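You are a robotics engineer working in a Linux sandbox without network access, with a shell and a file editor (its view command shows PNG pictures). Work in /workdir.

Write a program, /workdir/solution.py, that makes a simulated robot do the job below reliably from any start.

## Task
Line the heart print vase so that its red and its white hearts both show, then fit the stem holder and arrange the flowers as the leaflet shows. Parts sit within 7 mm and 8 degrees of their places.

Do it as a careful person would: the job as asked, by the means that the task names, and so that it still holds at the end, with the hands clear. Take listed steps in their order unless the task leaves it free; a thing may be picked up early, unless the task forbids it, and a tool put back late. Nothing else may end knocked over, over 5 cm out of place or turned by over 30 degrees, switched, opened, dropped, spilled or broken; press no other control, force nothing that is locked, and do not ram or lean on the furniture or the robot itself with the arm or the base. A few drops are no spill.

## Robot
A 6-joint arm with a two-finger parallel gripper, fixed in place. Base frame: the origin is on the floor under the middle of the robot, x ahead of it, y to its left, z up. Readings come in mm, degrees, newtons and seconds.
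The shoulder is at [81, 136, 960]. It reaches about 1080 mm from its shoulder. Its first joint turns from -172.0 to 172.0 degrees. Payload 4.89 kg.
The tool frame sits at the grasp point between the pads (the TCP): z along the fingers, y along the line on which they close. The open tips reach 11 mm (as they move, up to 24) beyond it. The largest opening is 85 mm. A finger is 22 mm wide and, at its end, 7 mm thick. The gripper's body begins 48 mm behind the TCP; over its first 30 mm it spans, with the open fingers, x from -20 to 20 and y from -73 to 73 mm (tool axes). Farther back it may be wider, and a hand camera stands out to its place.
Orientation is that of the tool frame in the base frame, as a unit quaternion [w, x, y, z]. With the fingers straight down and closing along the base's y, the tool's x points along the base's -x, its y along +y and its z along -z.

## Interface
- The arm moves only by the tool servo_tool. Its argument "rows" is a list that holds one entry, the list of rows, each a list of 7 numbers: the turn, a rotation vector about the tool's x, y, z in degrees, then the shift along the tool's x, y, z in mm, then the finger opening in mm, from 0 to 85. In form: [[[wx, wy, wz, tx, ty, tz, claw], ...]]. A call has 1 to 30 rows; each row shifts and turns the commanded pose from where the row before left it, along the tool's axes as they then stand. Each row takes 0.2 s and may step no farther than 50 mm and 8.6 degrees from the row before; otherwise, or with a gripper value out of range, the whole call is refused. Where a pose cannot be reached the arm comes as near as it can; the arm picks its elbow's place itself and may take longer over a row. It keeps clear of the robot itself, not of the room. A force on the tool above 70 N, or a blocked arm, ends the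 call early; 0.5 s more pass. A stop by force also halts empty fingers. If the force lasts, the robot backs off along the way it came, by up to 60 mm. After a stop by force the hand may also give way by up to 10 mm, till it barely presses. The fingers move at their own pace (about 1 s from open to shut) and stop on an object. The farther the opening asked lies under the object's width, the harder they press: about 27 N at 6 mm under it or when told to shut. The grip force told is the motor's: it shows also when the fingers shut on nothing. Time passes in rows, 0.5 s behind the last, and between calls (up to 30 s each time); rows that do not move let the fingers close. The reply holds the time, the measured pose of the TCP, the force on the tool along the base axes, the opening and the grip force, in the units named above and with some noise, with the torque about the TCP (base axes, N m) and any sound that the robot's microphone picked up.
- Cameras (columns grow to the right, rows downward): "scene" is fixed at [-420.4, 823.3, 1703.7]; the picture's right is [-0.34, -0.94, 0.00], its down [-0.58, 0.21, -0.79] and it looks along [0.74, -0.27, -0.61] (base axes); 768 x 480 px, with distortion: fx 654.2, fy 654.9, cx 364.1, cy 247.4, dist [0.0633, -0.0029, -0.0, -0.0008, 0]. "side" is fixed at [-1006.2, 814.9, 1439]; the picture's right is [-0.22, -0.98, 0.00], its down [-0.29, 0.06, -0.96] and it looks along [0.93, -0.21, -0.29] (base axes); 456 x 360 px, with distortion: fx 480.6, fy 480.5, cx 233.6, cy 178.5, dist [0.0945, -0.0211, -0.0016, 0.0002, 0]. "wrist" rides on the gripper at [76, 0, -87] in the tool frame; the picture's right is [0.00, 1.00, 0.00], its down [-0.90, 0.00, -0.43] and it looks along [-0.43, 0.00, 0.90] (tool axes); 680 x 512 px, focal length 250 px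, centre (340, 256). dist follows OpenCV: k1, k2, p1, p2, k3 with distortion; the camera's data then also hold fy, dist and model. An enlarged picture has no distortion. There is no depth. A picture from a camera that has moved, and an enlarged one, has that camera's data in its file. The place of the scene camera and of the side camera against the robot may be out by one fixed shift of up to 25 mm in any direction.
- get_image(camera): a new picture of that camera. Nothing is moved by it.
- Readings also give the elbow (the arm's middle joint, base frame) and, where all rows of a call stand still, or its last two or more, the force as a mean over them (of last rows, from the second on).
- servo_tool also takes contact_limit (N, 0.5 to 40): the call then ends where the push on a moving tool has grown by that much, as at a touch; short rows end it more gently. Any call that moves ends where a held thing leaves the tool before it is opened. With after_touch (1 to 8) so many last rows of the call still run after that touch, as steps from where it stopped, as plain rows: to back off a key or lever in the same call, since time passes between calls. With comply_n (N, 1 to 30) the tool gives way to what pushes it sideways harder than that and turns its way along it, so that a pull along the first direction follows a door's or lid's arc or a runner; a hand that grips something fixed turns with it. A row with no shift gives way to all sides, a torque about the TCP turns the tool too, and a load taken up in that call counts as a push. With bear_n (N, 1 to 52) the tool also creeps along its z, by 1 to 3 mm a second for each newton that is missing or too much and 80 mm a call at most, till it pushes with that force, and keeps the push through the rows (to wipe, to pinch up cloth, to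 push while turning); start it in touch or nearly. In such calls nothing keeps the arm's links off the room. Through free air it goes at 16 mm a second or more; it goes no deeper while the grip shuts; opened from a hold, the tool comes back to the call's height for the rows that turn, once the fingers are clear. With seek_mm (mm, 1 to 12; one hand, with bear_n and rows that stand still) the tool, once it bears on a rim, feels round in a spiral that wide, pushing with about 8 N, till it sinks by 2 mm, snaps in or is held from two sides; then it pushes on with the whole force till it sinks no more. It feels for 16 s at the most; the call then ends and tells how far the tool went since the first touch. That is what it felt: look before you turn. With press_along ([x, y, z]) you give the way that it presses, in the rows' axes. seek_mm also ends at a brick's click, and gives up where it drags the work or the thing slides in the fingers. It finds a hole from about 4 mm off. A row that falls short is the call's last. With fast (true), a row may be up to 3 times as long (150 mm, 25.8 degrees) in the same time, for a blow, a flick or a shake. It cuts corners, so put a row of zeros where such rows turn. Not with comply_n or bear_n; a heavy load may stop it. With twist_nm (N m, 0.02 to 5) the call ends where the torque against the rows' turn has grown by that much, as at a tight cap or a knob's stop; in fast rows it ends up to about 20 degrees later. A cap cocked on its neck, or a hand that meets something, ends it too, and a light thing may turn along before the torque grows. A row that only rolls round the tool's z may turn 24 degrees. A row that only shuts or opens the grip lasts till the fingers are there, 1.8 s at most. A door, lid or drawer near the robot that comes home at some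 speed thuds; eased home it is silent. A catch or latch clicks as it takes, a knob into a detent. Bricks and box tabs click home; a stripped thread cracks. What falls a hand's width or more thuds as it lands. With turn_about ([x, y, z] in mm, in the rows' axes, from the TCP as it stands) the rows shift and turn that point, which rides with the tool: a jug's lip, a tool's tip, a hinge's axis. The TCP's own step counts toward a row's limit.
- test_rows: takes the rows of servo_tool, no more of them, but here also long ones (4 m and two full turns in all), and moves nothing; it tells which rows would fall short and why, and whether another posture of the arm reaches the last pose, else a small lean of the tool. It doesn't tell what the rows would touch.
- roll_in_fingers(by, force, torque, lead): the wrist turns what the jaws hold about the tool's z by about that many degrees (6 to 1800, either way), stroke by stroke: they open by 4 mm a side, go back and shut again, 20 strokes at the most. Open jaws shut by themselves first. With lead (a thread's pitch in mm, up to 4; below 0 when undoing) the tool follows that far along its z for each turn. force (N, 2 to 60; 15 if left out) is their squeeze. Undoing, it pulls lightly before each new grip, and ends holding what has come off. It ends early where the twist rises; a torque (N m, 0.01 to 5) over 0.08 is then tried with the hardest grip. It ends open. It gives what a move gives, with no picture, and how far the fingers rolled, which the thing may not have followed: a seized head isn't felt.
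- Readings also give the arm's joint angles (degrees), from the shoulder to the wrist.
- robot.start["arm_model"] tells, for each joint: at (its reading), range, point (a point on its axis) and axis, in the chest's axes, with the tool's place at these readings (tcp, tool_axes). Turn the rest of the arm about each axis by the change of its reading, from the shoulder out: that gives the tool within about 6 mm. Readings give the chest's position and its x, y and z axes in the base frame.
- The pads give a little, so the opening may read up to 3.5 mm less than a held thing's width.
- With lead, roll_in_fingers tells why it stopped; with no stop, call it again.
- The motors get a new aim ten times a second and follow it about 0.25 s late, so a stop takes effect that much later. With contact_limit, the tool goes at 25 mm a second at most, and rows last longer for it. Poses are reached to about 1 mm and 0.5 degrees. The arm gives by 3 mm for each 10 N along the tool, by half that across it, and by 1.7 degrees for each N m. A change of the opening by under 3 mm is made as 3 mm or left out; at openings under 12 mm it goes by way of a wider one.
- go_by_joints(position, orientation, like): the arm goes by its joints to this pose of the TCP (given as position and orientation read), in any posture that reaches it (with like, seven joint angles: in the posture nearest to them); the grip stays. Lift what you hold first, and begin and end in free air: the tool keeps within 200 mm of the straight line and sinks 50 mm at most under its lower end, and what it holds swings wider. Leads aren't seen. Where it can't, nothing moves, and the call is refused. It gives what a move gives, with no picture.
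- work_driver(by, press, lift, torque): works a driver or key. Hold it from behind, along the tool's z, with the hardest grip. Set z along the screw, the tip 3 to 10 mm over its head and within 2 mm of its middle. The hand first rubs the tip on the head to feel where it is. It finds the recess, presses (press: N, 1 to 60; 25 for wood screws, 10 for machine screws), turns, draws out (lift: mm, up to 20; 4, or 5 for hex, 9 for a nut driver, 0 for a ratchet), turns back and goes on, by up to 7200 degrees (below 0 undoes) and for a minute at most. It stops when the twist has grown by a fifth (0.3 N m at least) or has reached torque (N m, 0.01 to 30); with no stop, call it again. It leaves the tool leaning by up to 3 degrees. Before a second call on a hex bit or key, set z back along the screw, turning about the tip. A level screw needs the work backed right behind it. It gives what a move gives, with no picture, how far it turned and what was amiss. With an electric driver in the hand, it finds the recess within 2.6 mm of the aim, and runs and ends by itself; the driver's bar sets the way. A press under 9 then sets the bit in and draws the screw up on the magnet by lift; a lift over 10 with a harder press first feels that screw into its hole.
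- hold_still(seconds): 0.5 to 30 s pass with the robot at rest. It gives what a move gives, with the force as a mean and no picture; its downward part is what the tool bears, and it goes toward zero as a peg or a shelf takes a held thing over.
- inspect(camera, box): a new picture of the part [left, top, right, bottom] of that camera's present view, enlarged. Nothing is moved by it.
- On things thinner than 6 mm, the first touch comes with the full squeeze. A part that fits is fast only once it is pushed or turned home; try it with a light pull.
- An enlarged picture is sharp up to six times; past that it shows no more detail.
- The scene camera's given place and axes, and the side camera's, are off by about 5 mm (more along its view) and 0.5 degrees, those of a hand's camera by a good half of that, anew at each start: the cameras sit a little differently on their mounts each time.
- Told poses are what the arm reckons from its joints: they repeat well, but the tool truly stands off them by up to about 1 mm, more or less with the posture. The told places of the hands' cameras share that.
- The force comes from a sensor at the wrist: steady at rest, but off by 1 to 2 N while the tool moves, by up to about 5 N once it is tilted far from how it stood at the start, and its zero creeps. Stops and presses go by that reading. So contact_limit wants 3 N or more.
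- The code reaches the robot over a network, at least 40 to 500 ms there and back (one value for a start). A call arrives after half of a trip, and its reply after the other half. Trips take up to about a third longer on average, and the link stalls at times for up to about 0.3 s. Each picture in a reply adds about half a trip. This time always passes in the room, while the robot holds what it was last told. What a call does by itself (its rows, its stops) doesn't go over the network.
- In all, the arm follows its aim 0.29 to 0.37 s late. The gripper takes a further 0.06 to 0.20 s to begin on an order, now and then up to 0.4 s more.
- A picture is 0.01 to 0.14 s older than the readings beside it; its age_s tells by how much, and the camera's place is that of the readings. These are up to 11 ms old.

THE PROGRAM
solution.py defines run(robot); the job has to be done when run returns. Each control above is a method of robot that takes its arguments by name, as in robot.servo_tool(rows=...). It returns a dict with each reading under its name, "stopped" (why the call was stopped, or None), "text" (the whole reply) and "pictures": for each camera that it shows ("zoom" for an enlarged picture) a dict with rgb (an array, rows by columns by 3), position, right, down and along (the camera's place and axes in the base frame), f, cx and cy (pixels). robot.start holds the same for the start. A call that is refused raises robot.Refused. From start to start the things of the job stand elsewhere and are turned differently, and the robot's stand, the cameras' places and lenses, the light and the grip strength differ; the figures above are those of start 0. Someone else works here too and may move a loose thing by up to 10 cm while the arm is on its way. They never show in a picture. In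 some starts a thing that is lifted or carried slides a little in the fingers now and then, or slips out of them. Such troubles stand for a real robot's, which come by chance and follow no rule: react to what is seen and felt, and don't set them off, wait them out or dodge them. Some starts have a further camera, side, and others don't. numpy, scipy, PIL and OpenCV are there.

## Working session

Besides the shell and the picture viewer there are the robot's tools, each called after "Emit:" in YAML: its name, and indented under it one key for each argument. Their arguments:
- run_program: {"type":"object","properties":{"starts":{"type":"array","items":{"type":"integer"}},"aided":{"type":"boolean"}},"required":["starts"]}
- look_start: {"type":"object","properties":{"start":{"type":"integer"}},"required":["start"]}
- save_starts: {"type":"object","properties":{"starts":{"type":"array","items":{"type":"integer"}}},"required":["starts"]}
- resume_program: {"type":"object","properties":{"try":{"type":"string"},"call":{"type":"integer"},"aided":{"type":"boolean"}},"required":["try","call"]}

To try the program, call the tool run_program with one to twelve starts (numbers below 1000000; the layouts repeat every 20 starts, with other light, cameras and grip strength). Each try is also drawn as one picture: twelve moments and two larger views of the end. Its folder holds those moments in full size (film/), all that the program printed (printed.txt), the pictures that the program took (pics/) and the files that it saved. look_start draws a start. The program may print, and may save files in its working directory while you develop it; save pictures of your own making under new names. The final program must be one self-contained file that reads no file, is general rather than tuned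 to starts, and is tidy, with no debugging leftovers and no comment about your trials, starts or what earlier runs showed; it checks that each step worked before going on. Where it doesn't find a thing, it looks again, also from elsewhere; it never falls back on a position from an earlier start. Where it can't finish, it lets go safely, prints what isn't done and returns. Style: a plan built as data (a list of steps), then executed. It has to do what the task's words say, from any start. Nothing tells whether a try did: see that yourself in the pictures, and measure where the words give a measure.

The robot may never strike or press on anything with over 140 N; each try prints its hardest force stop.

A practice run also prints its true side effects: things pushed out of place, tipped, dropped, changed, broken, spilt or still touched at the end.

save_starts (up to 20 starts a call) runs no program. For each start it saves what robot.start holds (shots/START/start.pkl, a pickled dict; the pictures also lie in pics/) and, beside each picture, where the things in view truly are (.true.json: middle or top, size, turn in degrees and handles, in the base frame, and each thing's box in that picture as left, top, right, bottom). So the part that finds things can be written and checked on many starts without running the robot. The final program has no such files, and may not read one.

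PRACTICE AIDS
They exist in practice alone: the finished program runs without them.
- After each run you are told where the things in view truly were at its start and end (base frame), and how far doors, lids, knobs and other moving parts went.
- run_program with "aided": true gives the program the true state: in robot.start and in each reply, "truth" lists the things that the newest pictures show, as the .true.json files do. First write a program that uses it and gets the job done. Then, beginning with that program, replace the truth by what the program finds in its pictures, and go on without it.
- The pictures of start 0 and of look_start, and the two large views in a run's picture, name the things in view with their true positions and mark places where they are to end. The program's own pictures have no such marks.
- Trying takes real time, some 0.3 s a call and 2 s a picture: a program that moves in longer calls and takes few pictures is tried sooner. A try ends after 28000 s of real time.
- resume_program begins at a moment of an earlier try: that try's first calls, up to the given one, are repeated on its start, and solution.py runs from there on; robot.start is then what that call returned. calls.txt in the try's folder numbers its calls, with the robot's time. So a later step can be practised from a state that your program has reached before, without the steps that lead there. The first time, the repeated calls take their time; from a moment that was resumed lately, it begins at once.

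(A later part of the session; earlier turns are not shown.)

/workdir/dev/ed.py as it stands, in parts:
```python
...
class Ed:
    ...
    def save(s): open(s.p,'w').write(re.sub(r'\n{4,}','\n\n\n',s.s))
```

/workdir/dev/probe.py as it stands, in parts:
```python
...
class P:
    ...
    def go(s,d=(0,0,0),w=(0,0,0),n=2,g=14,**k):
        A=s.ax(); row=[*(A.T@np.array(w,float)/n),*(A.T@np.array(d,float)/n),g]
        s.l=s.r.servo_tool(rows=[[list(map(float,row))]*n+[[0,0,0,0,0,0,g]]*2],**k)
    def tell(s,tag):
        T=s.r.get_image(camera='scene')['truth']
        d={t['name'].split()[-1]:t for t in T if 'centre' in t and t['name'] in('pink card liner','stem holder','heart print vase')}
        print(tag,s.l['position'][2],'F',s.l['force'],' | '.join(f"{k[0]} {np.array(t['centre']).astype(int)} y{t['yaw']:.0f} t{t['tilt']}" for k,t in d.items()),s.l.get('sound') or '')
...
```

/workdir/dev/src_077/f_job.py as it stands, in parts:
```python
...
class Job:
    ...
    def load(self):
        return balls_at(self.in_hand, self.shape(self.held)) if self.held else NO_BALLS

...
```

View /workdir/runs/079_start171/film.png

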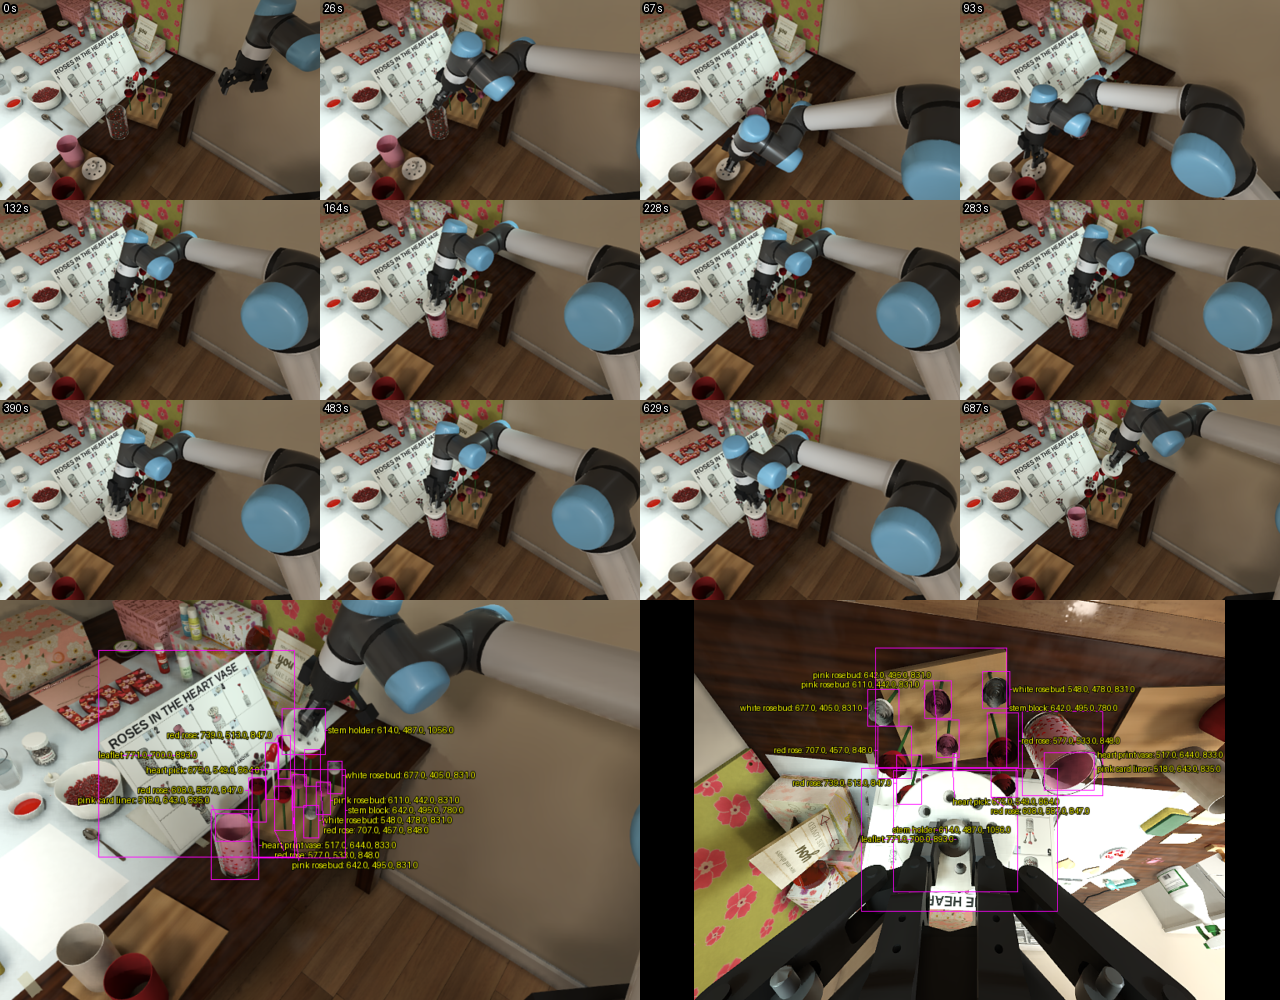

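```bash
cd /workdir && grep -n "holder (18, 4.0)" runs/079_start171/log.txt | head -2 | cut -c1-60; awk '/holder \(18, 4.0\)/{c++} c==1' runs/079_start171/log.txt | grep -v "> fit\|inspect" | sed 's/  */ /g' | cut -c1-190 | head -32; echo ...; grep -v "> fit" runs/079_start171/log.txt | sed 's/  */ /g' | cut -c1-190 | tail -32; cat dev/probe.py
```

```text
202:       > push holder (18, 4.0) z10.8 xy[-0.2  0.7] lean[
300:       > push holder (18, 4.0) z19.3 xy[-0.6  0.7] lean[
 > push holder (18, 4.0) z10.8 xy[-0.2 0.7] lean[-0.3 0. ] al2.2 T [517 645 833]y43t0 [517 645 836]y-38t0 [516 646 915]y-39t1 
 > nest in at [ -0.2 0.5 -12.3] 
 74 119.6 settle<probe<press_home 1 [522.1 637.2 950.5] F [ 1.2 -0.8 -0.1] g 21.3 43.8 
 75 121.8 feel<push<probe 7 [521.8 637.3 947.9] F [ 1.2 -0.5 0.4] g 21.3 43.1 stopped in row 7: the force on the tool changed by as much as was aske 
 > see_held_part in hand [ 3.1 0.3 30.1] axis [-24.1 -0.6 -52. ] | at [516.2 645.2 919.3] mid [516.2 645.2 919.3] true [([517.0, 645.0, 913.0], -39.0, 1, [883.0, 942.0])] 
 > push holder (13.0, 13.0) z8.3 xy[ 0.3 -0. ] lean[-0.4 -0. ] al2.2 T [517 645 833]y43t0 [517 645 836]y-39t0 [517 645 913]y-39t1 
 77 123.3 probe<press_home<fit_holder 1 [521.9 637.2 950.6] F [ 0.6 -0.6 -1.1] g 21.3 43.5 
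 78 124.6 settle<probe<press_home 1 [521.9 636.2 950.6] F [ 1.1 -0.7 -1.5] g 21.3 43.2 
 79 126.6 feel<push<probe 7 [521.5 636.4 949.5] F [ 1.3 -0.7 -0.7] g 21.3 43.6 stopped in row 6: the force on the tool changed by as much as was aske 
 > see_held_part in hand [ 3.3 -0.1 30.1] axis [-24.4 -0.8 -51.8] | at [516.2 644.2 920.7] mid [516.2 644.2 920.7] true [([517.0, 644.0, 914.0], -39.0, 2, [885.0, 944.0])] 
 > push holder (13.0, 13.65) z9.7 xy[ 0.4 -1.1] lean[-0.3 0.9] al2.5 T [517 645 833]y43t0 [518 644 836]y-39t0 [517 644 914]y-39t2 
 81 128.1 probe<press_home<fit_holder 1 [521.8 636.4 950.2] F [ 1. -0.9 -0.9] g 21.3 43.4 
 82 129.5 settle<probe<press_home 1 [520.7 637.6 951. ] F [ 1.3 -0.9 -1.3] g 21.3 43.7 
 83 131.5 feel<push<probe 7 [520.8 637.4 949.1] F [ 0.4 -0.8 0.1] g 21.3 43.7 stopped in row 7: the force on the tool changed by as much as was aske 
 > see_held_part in hand [ 2.9 -0.1 29.8] axis [-24.1 -0.4 -52. ] | at [515.6 645.6 920.8] mid [515.6 645.6 920.8] true [([516.0, 645.0, 914.0], -39.0, 2, [884.0, 944.0])] 
 > push holder (13.0, 14.3) z9.8 xy[-0.3 0.3] lean[-0.7 -0.1] al2.8 T [517 645 833]y43t0 [516 644 836]y-39t0 [516 645 914]y-39t2 
 85 133.0 probe<press_home<fit_holder 1 [520.1 637.5 950.6] F [ 0.5 -0.4 -1.2] g 21.3 43.9 
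 86 134.3 settle<probe<press_home 1 [523.1 636.2 951. ] F [ 1. -1. -1.2] g 21.3 43.4 
 87 135.3 settle<probe<press_home 1 [522. 637.6 950.8] F [ 1.8 -1.1 -1.2] g 21.3 43.9 
 88 136.4 settle<probe<press_home 1 [522.2 636.5 950.6] F [ 1.1 -1. -1.2] g 21.3 43.1 
 89 138.5 feel<push<probe 7 [522.3 636.6 948.9] F [ 1.2 -0.6 0.6] g 21.3 43.5 stopped in row 7: the force on the tool changed by as much as was aske 
 > see_held_part in hand [ 3.2 0.1 29.9] axis [-24.4 -0.5 -51.8] | at [517. 644.6 920.4] mid [517. 644.6 920.4] true [([518.0, 644.0, 914.0], -39.0, 2, [884.0, 943.0])] 
 > push holder (13.0, 14.95) z9.4 xy[ 1.1 -0.7] lean[-0.9 0.1] al3.1 T [517 645 833]y43t0 [517 644 836]y-39t1 [518 644 914]y-39t2 
 91 140.0 probe<press_home<fit_holder 1 [522.4 636.6 950.4] F [ 0.8 -0.5 -1.1] g 21.3 43.0 
 92 141.3 settle<probe<press_home 1 [520.2 636.9 950.8] F [ 1.4 -0.8 -0.8] g 21.3 44.4 
 93 143.6 feel<push<probe 7 [521.3 636.4 948.2] F [ 0.9 -0.6 -0.1] g 21.3 43.4 stopped in row 7: the force on the tool changed by as much as was aske 
 > see_held_part in hand [ 3.2 0.2 29.7] axis [-24.2 -0.6 -51.9] | at [515.9 644. 919.9] mid [515.9 644. 919.9] true [([517.0, 644.0, 913.0], -39.0, 2, [884.0, 942.0])] 
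 > push holder (13.0, 15.6) z8.9 xy[ 0.1 -1.3] lean[-0.5 0.4] al3.3 T [517 645 833]y43t0 [517 644 836]y-39t0 [517 644 913]y-39t2 
 95 145.0 probe<press_home<fit_holder 1 [520.1 636.2 949.9] F [ 0.9 -0.7 -1.1] g 21.3 43.6 
 96 146.3 settle<probe<press_home 1 [522.3 638. 950.7] F [ 0.5 -1.1 -1.1] g 21.3 43.8 
 97 148.4 feel<push<probe 7 [523.5 637.7 949.2] F [ 1.6 -1.4 -0.6] g 21.3 43.6 stopped in row 7: the force on the tool changed by as much as was aske 
 > see_held_part in hand [ 2.8 -0.2 30. ] axis [-24.2 -0.8 -51.9] | at [517.9 645.9 920.8] mid [517.9 645.9 920.8] true [([519.0, 645.0, 914.0], -39.0, 1, [885.0, 943.0])] 
...
490 658.3 travel<over_vase<fit_holder 2 [510.4 648.1 994.2] F [-0.9 1.3 -0.5] g 21.3 43.1 
491 look<see_held_part<over_vase inspect [213, 202, 455, 384]
 > see_held_part in hand [-2.3 0.1 28.3] axis [ 19. -0.1 -54.1] | at [516. 643.5 966.8] mid [516. 643.5 966.8] true [([515.0, 644.0, 959.0], -30.0, 0, [931.0, 988.0])] 
 > lip_centre [522.8 637.9 905. ] d[ 6. -6. 0.] 0.02 
 > route [ 602. 472. 1048.] 
492 662.5 travel<view<find 14 [ 602. 471.5 1047.7] F [ 1.3 0.3 -0.6] g 21.3 43.0 
493 look<view<find inspect [400, 158, 601, 309]
 > heart_print 0.24 
 > heart_print 0.13 
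 > route [ 532. 616. 1017.] [512. 649. 993.] (0.5s)
494 667.4 travel<over_vase<fit_holder 15 [511.7 649.7 992.1] F [-0.6 0.8 -0.4] g 21.3 43.4 
495 look<see_held_part<over_vase inspect [214, 202, 455, 383]
 > see_held_part in hand [-2.1 0. 28.4] axis [ 18.9 -0. -54.1] | at [517.7 645.2 964.6] mid [517.7 645.2 964.6] true [([517.0, 646.0, 957.0], -30.0, 1, [929.0, 986.0])] 
 > lip_centre [523.6 638.9 905. ] d[ 6. -6. 0.6] 0.01 
 > route [ 578. 529. 1044.] [ 603. 473. 1047.] 
496 672.2 travel<view<find 15 [ 603.5 473.8 1048.4] F [ 0.9 0.9 -0.4] g 21.3 42.7 
497 look<view<find inspect [400, 156, 602, 308]
 > heart_print 0.25 
 > heart_print 0.13 
 > route [ 532. 617. 1017.] [512. 650. 993.] (0.6s)
498 677.1 travel<over_vase<fit_holder 15 [511.7 649.4 992. ] F [-1. 0.9 -0.7] g 21.3 42.8 
499 look<see_held_part<over_vase inspect [214, 201, 455, 383]
 > see_held_part in hand [-2.2 0.2 28.1] axis [ 18.8 0. -54.1] | at [517.2 644.8 964.8] mid [517.2 644.8 964.8] true [([517.0, 646.0, 957.0], -29.0, 0, [929.0, 986.0])] 
 > lip_centre [523.7 639. 905. ] d[ 6. -6. 0.8] 0.03 
 > route [ 578. 529. 1044.] [ 603. 474. 1047.] (0.5s)
500 682.1 travel<view<find 15 [ 602.6 472.2 1047.3] F [ 1.2 0.7 -0.2] g 21.3 42.8 
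501 look<view<find inspect [402, 157, 603, 309]
 > heart_print 0.25 
 > heart_print 0.14 
!!! Trouble('the vase is not seen under the hand')
502 684.1 grip<recover 3 [ 602.6 472.5 1047.1] F [ 0.9 1. -0.2] g 21.3 43.4 
503 686.7 feel<recover 9 [ 602.6 473.2 1087. ] F [ 0.2 0.9 -0.8] g 21.3 42.8 
import numpy as np
from scipy.spatial.transform import Rotation as R
class P:
    def __init__(s,r): s.r=r; s.l=r.start
    def ax(s):
        w,x,y,z=s.l['orientation']; return R.from_quat([x,y,z,w]).as_matrix()
    def go(s,d=(0,0,0),w=(0,0,0),n=2,g=14,**k):
        A=s.ax(); row=[*(A.T@np.array(w,float)/n),*(A.T@np.array(d,float)/n),g]
        s.l=s.r.servo_tool(rows=[[list(map(float,row))]*n+[[0,0,0,0,0,0,g]]*2],**k)
    def tell(s,tag):
        T=s.r.get_image(camera='scene')['truth']
        d={t['name'].split()[-1]:t for t in T if 'centre' in t and t['name'] in('pink card liner','stem holder','heart print vase')}
        print(tag,s.l['position'][2],'F',s.l['force'],' | '.join(f"{k[0]} {np.array(t['centre']).astype(int)} y{t['yaw']:.0f} t{t['tilt']}" for k,t in d.items()),s.l.get('sound') or '')
    def rock(s,ws,below=15,g=14):
        A=s.ax(); c=24*A[:,2]-np.array([0,0,7.3+below]); rows=[]; at=(np.zeros(3),A)
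        for w in ws:
            Q=R.from_rotvec(w,degrees=True).as_matrix(); nx=(c-Q@c,Q@A)
            rows.append([*R.from_matrix(at[1].T@nx[1]).as_rotvec(degrees=True),*(at[1].T@(nx[0]-at[0])),g]); at=nx
        s.l=s.r.servo_tool(rows=[[list(map(float,x)) for x in rows]])
```

```bash
cd /workdir && cat src/e_arm.py | sed -n 1,272p; sed -n 1,60p src/a_base.py
```

```text
# ---------------------------------------------------------------- the arm

class Trouble(Exception):
    """Something did not go as it should; the step may be tried again."""


class Slipped(Trouble):
    """The held thing has left the fingers."""


class NoWay(Trouble):
    """The arm has not moved, as it has no way to where it was to go."""


def apart(a, b):
    """About how far the hand and its load move between two poses."""
    return np.linalg.norm(a[0] - b[0]) + 100 * np.linalg.norm(a[1] - b[1])


def finger_reach(opening):
    """How far the finger tips stand beyond the tool's origin."""
    return np.interp(opening, [20, 40, 60, 75, 85], [24, 23, 20, 15.5, 11])


def hand_boxes(opening):
    """Fingers, body, wrist and camera as boxes in the hand, for y >= 0: low and high corners."""
    tip, y = finger_reach(opening), opening / 2
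    return np.array([
        [(-11, y, tip - 38), (11, y + 8, tip)],
        [(-14, y, tip - 52), (14, y + 22, tip - 37)],
        [(-20, -70, -65), (20, y / 2 + 48, tip - 46)],
        [(-20, -70, -92), (20, 68, -52)],
        [(-38, -70, -170), (38, 42, -98)],
        [(-60, -70, -300), (60, 60, -170)],
        [(-55, -70, -123), (-30, 14, -81)],
        [(64, -70, -118), (100, 14, -82)],
        [(36, -70, -128), (70, 7, -100)]], np.float32).transpose(1, 0, 2)


NO_BALLS = np.zeros((0, 4))


def balls(points, radius):
    points = np.reshape(points, (-1, 3))
    return np.column_stack([points, np.full(len(points), radius)])


def balls_at(pose, shape):
    return np.column_stack([placed(pose, shape[:, :3]), shape[:, 3]])


def tube_balls(radius, height):
    """A cylinder that hangs from its origin."""
    return np.vstack([balls(circle(radius - 7, z, 16), 8) for z in (-6, 6 - height)]
                     + [balls(circle(radius / 2.2, -7, 6), 8)]
                     + [balls(z * UP, radius) for z in np.arange(-radius, radius - height, -25)])


def holder_balls():
    return np.vstack([balls(circle(41, -4, 16), 6), balls(circle(22, -7, 8), 8),
                      balls(circle(27, 8 - HOLDER_DEPTH, 12), 9), balls(9 * UP, 13)])


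def block_balls():
    """The block's top, about the middle of its holes' floor."""
    x, y = np.meshgrid(np.linspace(-91, 91, 13), np.linspace(-78, 78, 11))
    return balls(np.stack([x, y, np.full(x.shape, BLOCK_HEIGHT - BLOCK_FLOOR - 12)], -1), 12)


def stem_balls(kind):
    stick = balls(np.arange(2, kind.length - 30, 9)[:, None] * UP, 2.5)
    if kind is HEART:
        lobes = [[x, 0, kind.length - drop]
                 for x, drop in ((15, 12), (-15, 12), (0, 15), (8, 24), (-8, 24), (0, 33))]
        return np.vstack([stick, balls(lobes, 10)])
    return np.vstack([stick, balls((kind.length - kind.head + 3) * UP, kind.head),
                      balls((kind.length - 30) * UP, 11)])


def room(positions, axes, opening, obstacles, held=NO_BALLS):
    """For each pose of the tool, the least distance from the hand and its load to the obstacles."""
    near = np.linalg.norm(obstacles[:, None, :3] - positions[::3], axis=-1).min(1) < 360
    obstacles = obstacles[near]
    local = np.float32((obstacles[:, :3] - positions[:, None]) @ axes)[:, :, None]
    to_load = np.linalg.norm(local - np.float32(held[:, :3]), axis=-1) - held[:, 3]
    local[..., 1] = np.abs(local[..., 1])
    low, high = hand_boxes(opening)
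    outside = np.maximum(low - local, local - high)
    to_hand = np.linalg.norm(np.maximum(outside, 0), axis=-1) + np.minimum(outside.max(-1), 0)
    gaps = np.concatenate([to_hand, to_load], -1).min(-1) - obstacles[:, 3]
    return gaps.min(-1, initial=100.0)


def lowest(positions, axes, opening, held=NO_BALLS):
    """For each pose of the tool, the height of the lowest point of the hand and its load."""
    low, high = hand_boxes(opening)
    up = axes[:, 2]
    hand = np.minimum(up[:, None, ::2] * low[:, ::2], up[:, None, ::2] * high[:, ::2]).sum(-1)
    hand -= np.abs(up[:, 1:2]) * high[:, 1]
    load = up @ held[:, :3].T - held[:, 3]
    return positions[:, 2] + np.hstack([hand, load]).min(1)


class Arm:
    """Straight moves, the grip and the hand camera."""

    def __init__(self, robot):
        self.robot = robot
        self.opening = 85.0
        self.mount = np.zeros(3), LEVEL
        self.read(robot.start)
        picture = robot.get_image(camera="wrist")["pictures"]["wrist"]
        self.lens = View(picture, self.mount)
        self.camera = compose(invert(self.pose), self.lens.told)
        model = robot.start["arm_model"]
        point, axis = np.array(model["point"], float), np.array(model["axis"], float)
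        self.shoulder = point[0] + robot.start["chest position"]
        self.side_step = (point[6] - point[0]) @ axis[1]
        self.wrist_length = abs((point[6] - point[4]) @ axis[5])
        self.tool_length = abs((model["tcp"] - point[5]) @ axis[6])
        self.length = sum(np.linalg.norm(np.cross(point[b] - point[a], axis[1]))
                          for a, b in ((1, 3), (3, 4)))

    def read(self, reply):
        w, x, y, z = reply["orientation"]
        self.pose = np.array(reply["position"], float), Rotation.from_quat([x, y, z, w]).as_matrix()
        self.gap, self.squeezing = reply["finger_gap"], reply["finger_force"] > 0.7

    def spare_reach(self, positions, axes):
        """How much farther the arm could stretch at each pose; below zero where it can't go."""
        wrist = positions - self.tool_length * axes[..., 2] - self.shoulder
        out = np.maximum(np.hypot(wrist[..., 0], wrist[..., 1]), self.side_step + 1)
        side = heading(90 + np.degrees(np.arctan2(wrist[..., 1], wrist[..., 0])
                                       - np.arcsin(self.side_step / out)))
        link = unit(np.cross(axes[..., 2], side))
        stretch = np.linalg.norm(wrist - self.side_step * side - self.wrist_length * link, axis=-1)
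        singular = np.abs((axes[..., 2] * side).sum(-1)) >= 0.95
        folded = (axes[..., 0] * link).sum(-1) >= 0.97
        return np.where(singular | folded, -100.0, self.length - stretch)

    def send(self, rows, **options):
        """Runs rows, and tells whether they ended at a touch."""
        for first in range(0, len(rows), 30):
            batch = [[*map(float, row), float(self.opening)] for row in rows[first:first + 30]]
            reply = self.robot.servo_tool(rows=[batch], **options)
            self.read(reply)
            stopped = reply["stopped"]
            if stopped and "left the tool" in stopped:
                raise Slipped("it slipped out of the fingers")
            if stopped and options:
                return True
            if stopped or any(name.startswith("out of reach") for name in reply):
                raise Trouble(f"the arm did not get there ({stopped or 'out of reach'})")
        return False

    def move(self, *poses, step=40.0, **options):
        rows, at = [], self.pose
        for pose in poses:
            count = int(max(np.linalg.norm(pose[0] - at[0]) / step,
                            np.linalg.norm(turn_of(pose[1] @ at[1].T)) / 7)) + 1
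            for after in zip(*between(at, pose, np.arange(1, count + 1) / count)):
                shift, axes = compose(invert(at), after)
                rows.append([*turn_of(axes), *shift])
                at = after
        return self.send(rows, **options)

    def shift(self, by, **options):
        return self.move(shifted(self.pose, by), **options)

    def feel(self, by, force=3.0, step=4.0):
        """Shifts gently, and tells whether something was touched on the way."""
        return self.shift(by, step=step, contact_limit=force)

    def settle(self, pose, point=(0, 0, 0)):
        """Goes to a pose so that a point of the hand ends as near to its place as can be."""
        for _ in range(2):
            if np.linalg.norm(turn_of(pose[1] @ self.pose[1].T)) > 0.7:
                self.move(pose, step=20)
        for near in (0.6, 0.7, 0.8, 1.0):
            error = placed(pose, point) - placed(self.pose, point)
            if np.linalg.norm(error) < near:
                break
            self.shift(error, step=20)

    def grip(self, opening):
        self.opening = min(opening, 85.0)
        for _ in range(3):
            with contextlib.suppress(Slipped):
                self.send([np.zeros(6)] * 3)
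                return

    def eye_pose(self, tool):
        return compose(compose(tool, self.camera), self.mount)

    def look(self, points):
        """An enlarged picture of the part of the hand camera's view that holds the points."""
        self.lens.eye, self.lens.axes = self.eye_pose(self.pose)
        whole = np.array(self.lens.rgb.shape[1::-1])
        pixels = np.clip(self.lens.project(points), 0, whole)
        low, high = pixels.min(0), pixels.max(0)
        size = whole * np.clip(((high - low) / whole).max(), 1 / 6, 1)
        corner = np.clip((low + high - size) / 2, 0, whole - size)
        box = [int(round(edge)) for edge in (*corner, *(corner + size))]
        picture = self.robot.inspect(camera="wrist", box=box)["pictures"]["zoom"]
        return View(picture, self.mount)

    def viewpoint(self, target, azimuth, tilt, distance, aside):
        """The tool's pose from which the camera has the target well clear of the fingers."""
        axes = leaning(azimuth, tilt)
        sight = unit(axes @ self.camera[1] @ [aside, -0.12, 1])
        return target - distance * sight - axes @ self.camera[0], axes

    def route(self, goal, obstacles, held):
        """Poses to pass on a short, clear way to the goal, found by growing ways from both ends."""
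        def leeway(way):
            return np.minimum(room(*way, self.opening, obstacles, held),
                              lowest(*way, self.opening, held) - TABLE - BLOCK_HEIGHT)

        def clear(a, b):
            way = between(a, b, np.linspace(0, 1, int(apart(a, b) / 9) + 2))
            needed = np.min([gap - 1 + 0.2 * np.linalg.norm(way[0] - end, axis=1)
                             for end, gap in zip(ends[0], gaps)], 0, initial=margin)
            return (self.spare_reach(*way).min() >= least_reach
                    and all((leeway((way[0][k::-step], way[1][k::-step])) >= needed[k::-step]).all()
                            for k, step in ((-1, 5), (-1, 1))))

        def wander(pose, other):
            out = heading(bearing(pose[0]))
            spread = random.choice((15, 35, 70))
            axes = between(pose, other, [random.choice((0, 0, 0.3, 1))])[1][0]
            return (pose[0] + spread * (random.normal(size=3) + 0.5 * UP),
                    turn(np.cross(out, UP) * random.choice((0, 0, spread / 4))) @ axes)

        def shortened(way):
            way = [way[0]] + [pose for a, b in itertools.pairwise(way)
                              for pose in zip(*between(a, b, [0.25, 0.5, 0.75, 1]))]
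            kept, at = [way[0]], 0
            while at < len(way) - 1:
                farthest_first = range(len(way) - 1, at + 1, -1)
                at = next((k for k in farthest_first if clear(way[at], way[k])), at + 1)
                kept.append(way[at])
            return kept

        def cost(way):      # a load is best kept away from the table's near edge
            inwards = -min(position @ heading(TABLE_BEARING) for position, _ in way)
            return sum(apart(a, b) for a, b in itertools.pairwise(way)) + 4 * inwards * held.any()

        start, random = self.pose, np.random.default_rng(0)
        ends = between(start, goal, [0, 1])
        gaps, least_reach = leeway(ends), min(8.0, self.spare_reach(*ends).min() - 1)
        if self.spare_reach(*goal) < -5:
            raise NoWay("that is out of reach")
        trees, found = ([[start]], [[goal]]), []
        for count in range(3000):
            margin = max(5.0, 18 - count / 60) if not found else margin
            if count == 0 and clear(start, goal):
                return [goal]
            mine, theirs = trees[count % 2], trees[1 - count % 2]
            way = mine[random.integers(len(mine))]
            pose = wander(way[-1], theirs[0][0])
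            if not (clear(pose, pose) and clear(way[-1], pose)):
                continue
            mine.append(way + [pose])
            other = min(theirs, key=lambda w: apart(w[-1], pose))
            if clear(pose, other[-1]):
                whole = mine[-1] + other[::-1]
                found.append(shortened(whole[::-1] if count % 2 else whole))
            if len(found) == (8 if held.any() else 4):
                break
        if not found:
            raise NoWay("no clear way was found")
        return min(found, key=cost)[1:]
"""Lines the heart print vase, fits the stem holder and arranges the flowers.

Everything is measured with the hand camera. Lengths are in mm, angles in degrees.
A pose is a pair (position, 3x3 axes) in the base frame unless it is said to be in
the hand.
"""
import contextlib
import copy
import itertools
from dataclasses import dataclass
from functools import partial

import cv2
import numpy as np
from scipy import ndimage
from scipy.optimize import least_squares, linear_sum_assignment
from scipy.spatial.transform import Rotation

UP = np.array([0.0, 0.0, 1.0])
LEVEL = np.eye(3)

# ---------------------------------------------------------------- the kit

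TABLE, TABLE_BEARING = 760.0, 50.0
BOARD_HEIGHT, BLOCK_HEIGHT, BLOCK_FLOOR = 8.0, 40.0, 3.0
VASE_RADIUS, VASE_BORE, VASE_HEIGHT, VASE_FLOOR = 42.5, 39.5, 145.0, 12.0
LIP_RADIUS, LIP_HEIGHT = 41.5, 145.8
LINER_RADIUS, LINER_HEIGHT, LINER_FACET = 37.4, 126.0, 22.5
# The holder's origin is the middle of its flange's top face.
FLANGE_RADIUS, FLANGE_THICK, SHOULDER_THICK, HOLDER_DEPTH = 46.0, 6.0, 6.0, 36.0
SEAT = TABLE + VASE_HEIGHT + FLANGE_THICK
KNOB_RADIUS, KNOB_HEIGHT, KNOB_MOUTH = 11.0, 19.3, 4.0
HOLE_RING, HOLE_LEAN, HOLE_DEPTH, MIDDLE_DEPTH = 26.3, 18.0, 33.0, 38.0
MOUTH_RING, HOLE_MOUTH = 27.2, 4.5
ENGAGED = 9.0       # a stem whose tip is this deep is in its hole
GRIP_DEPTH = 12.0   # a head is gripped this far beyond the tool's origin


# ---------------------------------------------------------------- geometry

def unit(v):
    v = np.asarray(v, float)
    return v / np.linalg.norm(v, axis=-1, keepdims=True)


def heading(angle):
    a = np.radians(angle)
    return np.stack([np.cos(a), np.sin(a), 0.0 * a], -1)


def bearing(v):
    return np.degrees(np.arctan2(v[1], v[0]))


def wrap(angle, period=360.0):
    return (angle + period / 2) % period - period / 2


def turn(vector):
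    return Rotation.from_rotvec(vector, degrees=True).as_matrix()
```

```bash
cd /workdir && sed -n 70,80p runs/079_start171/calls.txt | cut -c1-150; cat dev/probe.py > solution.py; cat >> solution.py <<'P'

def run(robot):
    p=P(robot); p.tell('start')
    for i in range(9):
        p.go((0,0,-3)); p.tell(f'down{i} {p.l["stopped"]}')
        if p.l['force'][2]>50: break
P
```

```text
70 114.3 s servo_tool
71 115.3 s servo_tool
72 118.2 s servo_tool
73 118.4 s inspect
74 119.6 s servo_tool
75 121.8 s servo_tool
76 122.0 s inspect
77 123.3 s servo_tool
78 124.6 s servo_tool
79 126.6 s servo_tool
80 126.9 s inspect
```

Emit:
resume_program:
  try: "079_start171"
  call: 75
  aided: true

```text
start 171: the program ran to its end; ended at 140 s after 19 calls; force stops 0; side effects: stem holder is still touched; picture: runs/080_start171/film.png
truly, at the start (base frame, mm): heart print vase middle [517.0, 645.0, 833.0], turned 43.0 degrees; pink card liner middle [401.0, 827.0, 831.0], turned -37.0 degrees; stem holder middle [337.0, 742.0, 796.0], turned -37.0 degrees; heart pick middle [675.0, 549.0, 864.0], turned -30.0 degrees; red rose middle [608.0, 587.0, 847.0], turned -30.0 degrees; white rosebud middle [548.0, 478.0, 831.0], turned -30.0 degrees; red rose middle [739.0, 513.0, 847.0], turned -30.0 degrees; pink rosebud middle [611.0, 442.0, 831.0], turned -30.0 degrees; red rose middle [577.0, 533.0, 848.0], turned -30.0 degrees; white rosebud middle [677.0, 405.0, 831.0], turned -30.0 degrees; red rose middle [707.0, 457.0, 848.0], turned -30.0 degrees; pink rosebud middle [642.0, 495.0, 831.0], turned -30.0 degrees
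truly, at the end (base frame, mm): heart print vase middle [517.0, 645.0, 833.0], turned 43.0 degrees; pink card liner middle [518.0, 645.0, 835.0], turned -39.0 degrees; stem holder middle [518.0, 645.0, 912.0], turned -39.0 degrees; heart pick middle [675.0, 549.0, 864.0], turned -30.0 degrees; red rose middle [608.0, 587.0, 847.0], turned -30.0 degrees; white rosebud middle [548.0, 478.0, 831.0], turned -30.0 degrees; red rose middle [739.0, 513.0, 847.0], turned -30.0 degrees; pink rosebud middle [611.0, 442.0, 831.0], turned -30.0 degrees; red rose middle [577.0, 533.0, 848.0], turned -30.0 degrees; white rosebud middle [677.0, 405.0, 831.0], turned -30.0 degrees; red rose middle [707.0, 457.0, 848.0], turned -30.0 degrees; pink rosebud middle [642.0, 495.0, 831.0], turned -30.0 degrees; stem block middle [642.0, 495.0, 780.0], turned -30.0 degrees; leaflet middle [771.0, 700.0, 893.0], turned -45.0 degrees; liner board middle [319.0, 821.0, 764.0], turned -37.0 degrees; red card liner middle [237.0, 816.0, 831.0], turned -37.0 degrees
start 947.9 F [1.2, -0.5, 0.4] v [517 645 833] y43 t0 | l [517 645 836] y-39 t0 | h [517 645 913] y-39 t1 
down0 None 947.9 F [0.8, -0.9, 5.1] v [517 645 833] y43 t0 | l [517 645 835] y-39 t0 | h [517 645 913] y-39 t1 
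down1 None 947.9 F [-0.7, -1.9, 10.8] v [517 645 833] y43 t0 | l [517 645 835] y-39 t0 | h [517 645 912] y-39 t1 
down2 None 947.8 F [-1.2, -1.8, 16.3] v [517 645 833] y43 t0 | l [517 645 835] y-39 t0 | h [517 645 912] y-39 t1 
down3 None 947.8 F [-2.1, -2.1, 22.1] v [517 645 833] y43 t0 | l [518 645 835] y-39 t0 | h [517 645 912] y-39 t1 
down4 None 947.5 F [-2.5, -2.7, 27.7] v [517 645 833] y43 t0 | l [518 645 835] y-39 t0 | h [518 645 912] y-39 t1 
down5 None 947.4 F [-1.1, -2.8, 33.0] v [517 645 833] y43 t0 | l [518 645 835] y-39 t0 | h [518 645 912] y-39 t1 
down6 None 947.4 F [-2.1, -3.1, 38.6] v [517 645 833] y43 t0 | l [518 645 835] y-39 t0 | h [518 645 912] y-39 t1 
down7 None 947.3 F [-2.4, -3.7, 44.4] v [517 645 833] y43 t0 | l [518 645 835] y-39 t0 | h [518 645 912] y-39 t1 
down8 None 947.2 F [-2.6, -4.3, 49.7] v [517 645 833] y43 t0 | l [518 645 835] y-39 t0 | h [518 645 912] y-39 t1
```

```bash
cd /workdir && python3 - <<'P'
import pickle,glob
for f in ['runs/079_start171/truths.pkl']+sorted(glob.glob('runs/07[0-7]*/truths.pkl'))[-6:]:
    A=pickle.load(open(f,'rb'))
    seen={}
    for n,T in A:
        for t in T:
            if t['name'] in('pink card liner','stem holder','heart print vase'):
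                k=(t['name'][-6:],tuple(t.get('size',())))
                seen.setdefault(k,n)
    print(f[5:18],seen)
A=pickle.load(open('runs/079_start171/truths.pkl','rb'))
for t in A[25][1]:
    if t['name'] in('pink card liner','stem holder'): print(t)
P
for d in runs/079_start171 runs/077_start1*; do echo $d $(grep -E "grip<pick" $d/log.txt | sed 's/.* g /g /' | cut -c1-14 | tr '\n' ' '); done; ls runs/079_start171/pics | sed -n 1,30p | tr '\n' ' '
```

```text
079_start171/ {('t vase', (85.0, 85.0, 146.0)): 1, (' liner', (75.0, 75.0, 127.0)): 1, ('holder', (92.0, 92.0, 56.0)): 1}
075_start145/ {('t vase', (85.0, 85.0, 146.0)): 1, (' liner', (75.0, 75.0, 127.0)): 1, ('holder', (92.0, 92.0, 56.0)): 1}
075_start78/t {('t vase', (85.0, 85.0, 146.0)): 1, (' liner', (75.0, 75.0, 127.0)): 1, ('holder', (92.0, 92.0, 56.0)): 1}
075_start87/t {('t vase', (85.0, 85.0, 146.0)): 1, (' liner', (75.0, 75.0, 127.0)): 1, ('holder', (92.0, 92.0, 56.0)): 1}
076_start130/ {('t vase', (85.0, 85.0, 146.0)): 1, (' liner', (75.0, 75.0, 127.0)): 1, ('holder', (92.0, 92.0, 56.0)): 1}
076_start141/ {('t vase', (85.0, 85.0, 146.0)): 1, (' liner', (75.0, 75.0, 127.0)): 1, ('holder', (92.0, 92.0, 56.0)): 1}
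076_start145/ {('t vase', (85.0, 85.0, 146.0)): 1, (' liner', (75.0, 75.0, 127.0)): 1, ('holder', (92.0, 92.0, 56.0)): 1}
{'name': 'pink card liner', 'centre': [401.0, 827.0, 832.0], 'size': [75.0, 75.0, 127.0], 'yaw': -37.0, 'tilt': 0, 'foot_top_z': [768.0, 895.0]}
{'name': 'stem holder', 'centre': [337.0, 742.0, 796.0], 'size': [92.0, 92.0, 56.0], 'yaw': -37.0, 'tilt': 0, 'foot_top_z': [768.0, 824.0]}
runs/079_start171 g 69.2 0.1 sto g 69.7 0.8 g 21.3 43.4
runs/077_start141 g 70.7 5.3 sto g 70.4 1.6 sto g 70.0 3.1 g 21.2 39.0
runs/077_start159 g 71.0 5.1 g 21.1 23.8
runs/077_start160 g 71.3 6.5 g 21.6 39.9
runs/077_start162 g 69.1 8.3 g 21.1 33.2
runs/077_start163 g 71.2 3.6 g 21.3 21.7
runs/077_start164 g 71.2 4.5 g 21.6 26.7
runs/077_start165 g 70.8 5.2 g 21.2 26.1
runs/077_start166 g 71.2 4.6 sto g 73.5 1.3 sto g 70.8 3.4 g 21.6 24.8
000_scene.json 000_scene.png 000_side.json 000_side.png 000_wrist.json 000_wrist.png 001_wrist.json 001_wrist.png 003_zoom.json 003_zoom.png 005_zoom.json 005_zoom.png 008_zoom.json 008_zoom.png 011_zoom.json 011_zoom.png 013_zoom.json 013_zoom.png 016_zoom.json 016_zoom.png 018_zoom.json 018_zoom.png 021_zoom.json 021_zoom.png 022_zoom.json 022_zoom.png 024_zoom.json 024_zoom.png 026_zoom.json 026_zoom.png 
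```

```bash
cd /workdir && cat src/c_parts.py; awk '/=== step 1/{c++} /=== step 2/{c++} c==1' runs/079_start171/log.txt | grep -v "> fit" | sed 's/  */ /g' | cut -c1-150 | tail -32
```

```text
# ---------------------------------------------------------------- vase, liner and holder

def vase_edges(view, pose):
    """The vase's origin is the middle of its rim."""
    return join_edges([ring_edge(VASE_RADIUS, 0 * UP, 90), ring_edge(VASE_BORE, 0 * UP, 90)])


def lip_centre(view, rim):
    """The middle of the vase's rim from the dark line on its near lip, and how clear that is."""
    middles = Grid(rim, 6, 0.2).points + (TABLE + LIP_HEIGHT) * UP
    rays = heading(bearing(view.eye - rim) + np.arange(-84, 85, 3))
    grey = np.log(view.rgb.mean(2) + 20)
    inner, line, outer = (view.sample(view.project(middles[..., None, :] + radius * rays), grey)
                          for radius in LIP_RADIUS + np.array([-1.5, 0, 1.5]))
    darker = (np.clip(np.minimum(inner, outer) - line, -0.1, 0.4)
              + 0.25 * np.clip(inner + outer - 2 * line, -0.1, 0.8))
    score = ndimage.gaussian_filter(darker.mean(-1), 1)
    best = np.unravel_index(score.argmax(), score.shape)
    return np.append(middles[best][:2], TABLE + VASE_HEIGHT), score[best]


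def heart_print(view, rims):
    """The share of small red specks on a vase whose rim would have its middle at each point."""
    r, g, b = np.moveaxis(view.rgb + 4, -1, 0)
    size = view.window(15, np.reshape(rims, (-1, 3)).mean(0))
    specks = ramp(cv2.morphologyEx((r - 1.3 * np.maximum(g, b)) / (r + 30), cv2.MORPH_TOPHAT,
                                   np.ones((size, size), np.uint8)), 0.08, 0.2)
    specks = cv2.blur(specks, (size, size))
    spots = [view.project(rims + point) for z in (-130, -100, -70) for point in circle(20, z, 5)]
    return np.mean([np.minimum(view.sample(spot, specks), 0.3) * view.inside(spot)
                    for spot in spots], 0)


def lip_score(grid, view, z):
    """How well a thin dark line follows the lip of a vase with its rim at z, about each cell."""
    size = view.window(4, grid.points.mean((0, 1)) + z * UP)
    dark = cv2.morphologyEx(np.log(view.rgb.mean(2) + 20), cv2.MORPH_BLACKHAT,
                            np.ones((size, size), np.uint8))
    flat, seen = grid.flatten(view, z + LIP_HEIGHT - VASE_HEIGHT, np.minimum(dark, 0.3))
    return grid.ring_sum(flat * seen + 0j, LIP_RADIUS, grid.step, 0).real


def vase_guesses(grid, views, z, count):
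    rim = sum(rim_score(grid, v, z, VASE_RADIUS - 1.5) for v in views)
    lip = sum(lip_score(grid, v, z) for v in views)
    hearts = np.mean([heart_print(v, grid.points + z * UP) for v in views], 0)
    score = np.maximum(rim, 0) * lip * hearts ** 2
    return [(point + z * UP, LEVEL) for _, point in grid.peaks(score, count, 25)]


def liner_outline(view, pose, width=2 * LINER_RADIUS):
    """The liner's origin is the middle of its upper rim; a grip narrows it along its y."""
    cloud = np.vstack([circle(LINER_RADIUS, 0, 90), circle(LINER_RADIUS, -LINER_HEIGHT, 90)])
    return outline(view, pose, cloud * [1, width / (2 * LINER_RADIUS), 1], 160)


def liner_edges(view, pose, width=2 * LINER_RADIUS):
    rim, tangents = ring_edge(LINER_RADIUS, 0 * UP, 60)
    return join_edges([liner_outline(view, pose, width),
                       (rim * [1, width / (2 * LINER_RADIUS), 1], tangents)])


def holder_edges(view, pose):
    flange = np.vstack([circle(FLANGE_RADIUS - inset, z, 72)
                        for inset, z in ((2, 0), (0.6, -0.6), (0, -2), (0, -FLANGE_THICK))])
    mouths = join_edges([ring_edge(HOLE_MOUTH, centre, 16) for centre in circle(MOUTH_RING, 0, 8)])
    knob = np.vstack([circle(KNOB_RADIUS + 1, 0, 24), circle(KNOB_RADIUS + 1, KNOB_HEIGHT, 24)])
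    cover = cv2.convexHull(view.project(placed(pose, knob)).astype(np.float32))
    clear = np.array([cv2.pointPolygonTest(cover, tuple(pixel), False) < 0
                      for pixel in view.project(placed(pose, mouths[0]))])
    return join_edges([(mouths[0][clear], mouths[1][clear]), outline(view, pose, flange, 72),
                       ring_edge(KNOB_MOUTH, KNOB_HEIGHT * UP, 16)])


def dark_holes(view, pose):
    """How many of a holder's eight holes look darker than the flange round them."""
    def grey(points):
        return view.sample(view.project(placed(pose, points))).mean(-1)

    centres = circle(MOUTH_RING, 0, 8)
    inside = grey(centres[:, None] + circle(2, 0, 6)).min(1)
    flange = np.percentile(grey(centres[:, None] + circle(HOLE_MOUTH + 2, 0, 12)), 25, axis=1)
    return np.sum((inside < 0.75 * flange) & view.inside(view.project(placed(pose, centres))))


def hole_pattern(grid, view, z):
    """Strength and phase of a ring of eight dark holes about each cell."""
    grey = view.rgb.mean(2)
    size = view.window(13, grid.points.mean((0, 1)) + z * UP)
    filled = cv2.morphologyEx(grey, cv2.MORPH_CLOSE,
                              cv2.getStructuringElement(cv2.MORPH_ELLIPSE, (size, size)))
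    dark, seen = grid.flatten(view, z, np.minimum((filled - grey) / (filled + 20), 0.3))
    return grid.ring_sum(dark * seen + 0j, HOLE_RING, 2.5, 8)


def holder_guesses(grid, views, z, count):
    holes = sum(hole_pattern(grid, v, z) for v in views)
    rim = sum(rim_score(grid, v, z - 2, FLANGE_RADIUS) for v in views)
    score = np.abs(holes) * ndimage.maximum_filter(np.maximum(rim, 0), int(4 / grid.step) | 1)
    return [(point + z * UP, turn(UP * -np.degrees(np.angle(holes[cell])) / 8))
            for cell, point in grid.peaks(score, count, 30)]


def rim_guesses(grid, views, z, radius, count):
    score = sum(rim_score(grid, v, z, radius) for v in views)
    return [(point + z * UP, LEVEL) for _, point in grid.peaks(score, count, 25)]


def calibrate(views, holder):
    """The camera's mounting error and the holder's pose, from several views of the holder."""
    matches = []
    for view in views:
        guess = holder_guesses(Grid(holder[0], 70, 0.7), [view], holder[0][2], 1)[0]
        pose = fit([view], holder_edges, guess, (5, 5, 5, 1, 1, 5))[0]
        steps = np.round(turn_of(holder[1] @ pose[1].T)[2] / 45)
        pose = pose[0], pose[1] @ turn(45 * steps * UP)
        matches.append(match_edges(view, pose, holder_edges(view, pose), 0.7))

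    def unpack(x):
        return (x[:3], turn(x[3:6])), (holder[0] + x[6:9], turn(x[9] * UP) @ holder[1])

    def residuals(x):
        mount, pose = unpack(x)
        for view in views:
            view.remount(mount)
        gaps = np.concatenate([misfit(v, pose, m) for v, m in zip(views, matches)])
        return np.concatenate([0.1 * gaps / 0.4, x[:3] / 3, x[3:6] / 0.3, [x[8] / 0.3]])

    best = least_squares(residuals, np.zeros(10), loss="soft_l1")
    return *unpack(best.x), np.median(np.abs(residuals(best.x)[:-7])) * 4


 20 look<view<find inspect [226, 133, 470, 317]
 > route [397. 821. 938.] 
 21 31.1 travel<pick<line_vase 3 [397.2 821.7 938.6] F [1.1 0.1 0.1] g 85.3 0.0 
 22 look<check<pick inspect [208, 94, 461, 285]
 23 34.3 feel<pick<line_vase 10 [397.2 821.2 892.9] F [1.7 0.3 0.6] g 85.3 0.0 
 24 look<check<pick inspect [180, 116, 487, 347]
 25 35.7 settle<pick<line_vase 1 [397.2 821.1 893. ] F [ 1.4 -0.1 0.4] g 85.3 0.1 
 26 37.8 grip<pick<line_vase 3 [397.8 822.2 893.5] F [ 1.6 0.1 -0.1] g 69.2 0.1 stopped in row 3: the held thing left the tool; the commanded pose is 
 27 39.3 grip<pick<line_vase 3 [397.8 822.3 893.6] F [ 1.6 -0.1 -0.4] g 69.7 0.8 
 28 41.3 line_vase 6 [397.6 822.2 943.8] F [ 1.5 0.6 -0.8] g 69.7 1.4 
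 > best_turn yaw -39 (2.5s)
 > route [ 515. 697. 1097.] [ 512. 641. 1057.] (0.8s)
 29 47.0 travel<over_vase<line_vase 8 [ 511.4 640. 1057.2] F [ 1.6 1.1 -0.1] g 69.7 1.2 
 30 look<see_held_part<over_vase inspect [165, 95, 499, 346]
 > see_held_part in hand [-5.8 -0. 4.5] axis [-24.8 -0.5 -51.6] | at [ 515.7 645.7 1055.6] mid [ 515.7 645.7 1055.6] true [([515.0, 645.0, 995.0], -38
 > lip_centre [516.2 645.7 905. ] d[0.2 0. 0.5] 0.28 
 31 48.5 settle<probe<nest 1 [ 512.8 640.6 1037.2] F [1.4 0.5 0.2] g 69.7 1.1 
 32 51.5 feel<push<probe 11 [ 512.8 640.8 1016.4] F [1.4 0.7 0.2] g 69.7 0.3 
 33 look<see_held_part<push inspect [175, 108, 490, 345]
 > see_held_part in hand [-5.8 -0.5 4.3] axis [-24.6 -0.7 -51.7] | at [ 517.5 646.2 1015. ] mid [ 517.5 646.2 1015. ] true [([517.0, 645.0, 954.0], -3
 > push liner (21, 3.0) z104.0 xy[1.3 0.4] lean[0.5 0.2] al2.2 T [517 645 833]y43t0 [517 645 954]y-38t0 [337 742 796]y-37t0 
 > nest in at [ 1.7 1. -16. ] 
 34 56.4 feel<line_vase 18 [512.7 640.6 927.4] F [1.3 0. 0. ] g 69.7 0.9 
 35 58.2 grip<let_go<line_vase 3 [512.7 640.5 927.4] F [ 1.3 -0.1 0.3] g 85.3 0.0 
 36 59.8 let_go<line_vase 4 [512.7 640. 977.2] F [ 1.1 0.2 -0.3] g 85.3 0.0 
 > route [ 475. 594. 1031.] 
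 37 61.2 travel<view<find 3 [ 474.6 594.5 1030.6] F [1.2 0.4 0.2] g 85.3 0.0 
 38 look<view<find inspect [230, 149, 454, 318]
 > heart_print 0.23 
 > heart_print 0.11 
 39 look<is_lined<line_vase inspect [260, 157, 423, 279]
 > is_lined True 
```

```bash
cd /workdir && python3 - <<'P'
from PIL import Image
fs=['020','024','030','038','039']
ims=[Image.open(f'runs/079_start171/pics/{f}_zoom.png').convert('RGB') for f in fs]
print([i.size for i in ims])
W,H=ims[0].size
m=Image.new('RGB',(W*2,H*2))
for k,i in enumerate([ims[0],ims[2],ims[3],ims[4]]): m.paste(i.resize((W,H)),((k%2)*W,(k//2)*H))
m.save('v/l171.png')
P
```

```text
Traceback (most recent call last):
  File "<stdin>", line 3, in <module>
FileNotFoundError: [Errno 2] No such file or directory: 'runs/079_start171/pics/020_zoom.png'
```

View /workdir/v/l171.png

```text
The path /workdir/v/l171.png does not exist. Please provide a valid path.
```

```bash
cd /workdir && ls runs/079_start171/pics/*.png | sed -n 12,32p | xargs -n1 basename | tr '\n' ' '; sed -n 18,42p runs/079_start171/calls.txt | tr '\n' ';'
```

```text
021_zoom.png 022_zoom.png 024_zoom.png 026_zoom.png 029_zoom.png 037_zoom.png 040_zoom.png 046_zoom.png 048_zoom.png 050_zoom.png 053_zoom.png 059_zoom.png 062_zoom.png 064_zoom.png 066_zoom.png 069_zoom.png 072_zoom.png 078_zoom.png 085_zoom.png 091_zoom.png 094_zoom.png 18 27.0 s inspect;19 29.1 s servo_tool;20 29.4 s inspect;21 31.1 s servo_tool;22 31.3 s inspect;23 34.3 s servo_tool;24 34.6 s inspect;25 35.7 s servo_tool;26 37.8 s servo_tool;27 39.3 s servo_tool;28 41.3 s servo_tool;29 47.0 s servo_tool;30 47.3 s inspect;31 48.5 s servo_tool;32 51.5 s servo_tool;33 51.7 s inspect;34 56.4 s servo_tool;35 58.2 s servo_tool;36 59.8 s servo_tool;37 61.2 s servo_tool;38 61.5 s inspect;39 62.0 s inspect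;40 64.2 s servo_tool;41 64.4 s inspect;42 67.0 s servo_tool;
```

```bash
cd /workdir && python3 - <<'P'
from PIL import Image
fs=['024','037','046','048']
ims=[Image.open(f'runs/079_start171/pics/{f}_zoom.png').convert('RGB') for f in fs]
print([i.size for i in ims])
W,H=ims[0].size
m=Image.new('RGB',(W*2,H*2))
for k,i in enumerate(ims): m.paste(i.resize((W,H)),((k%2)*W,(k//2)*H))
m.save('v/l171.png')
P
```

```text
[(680, 512), (680, 512), (680, 512), (680, 512)]
```

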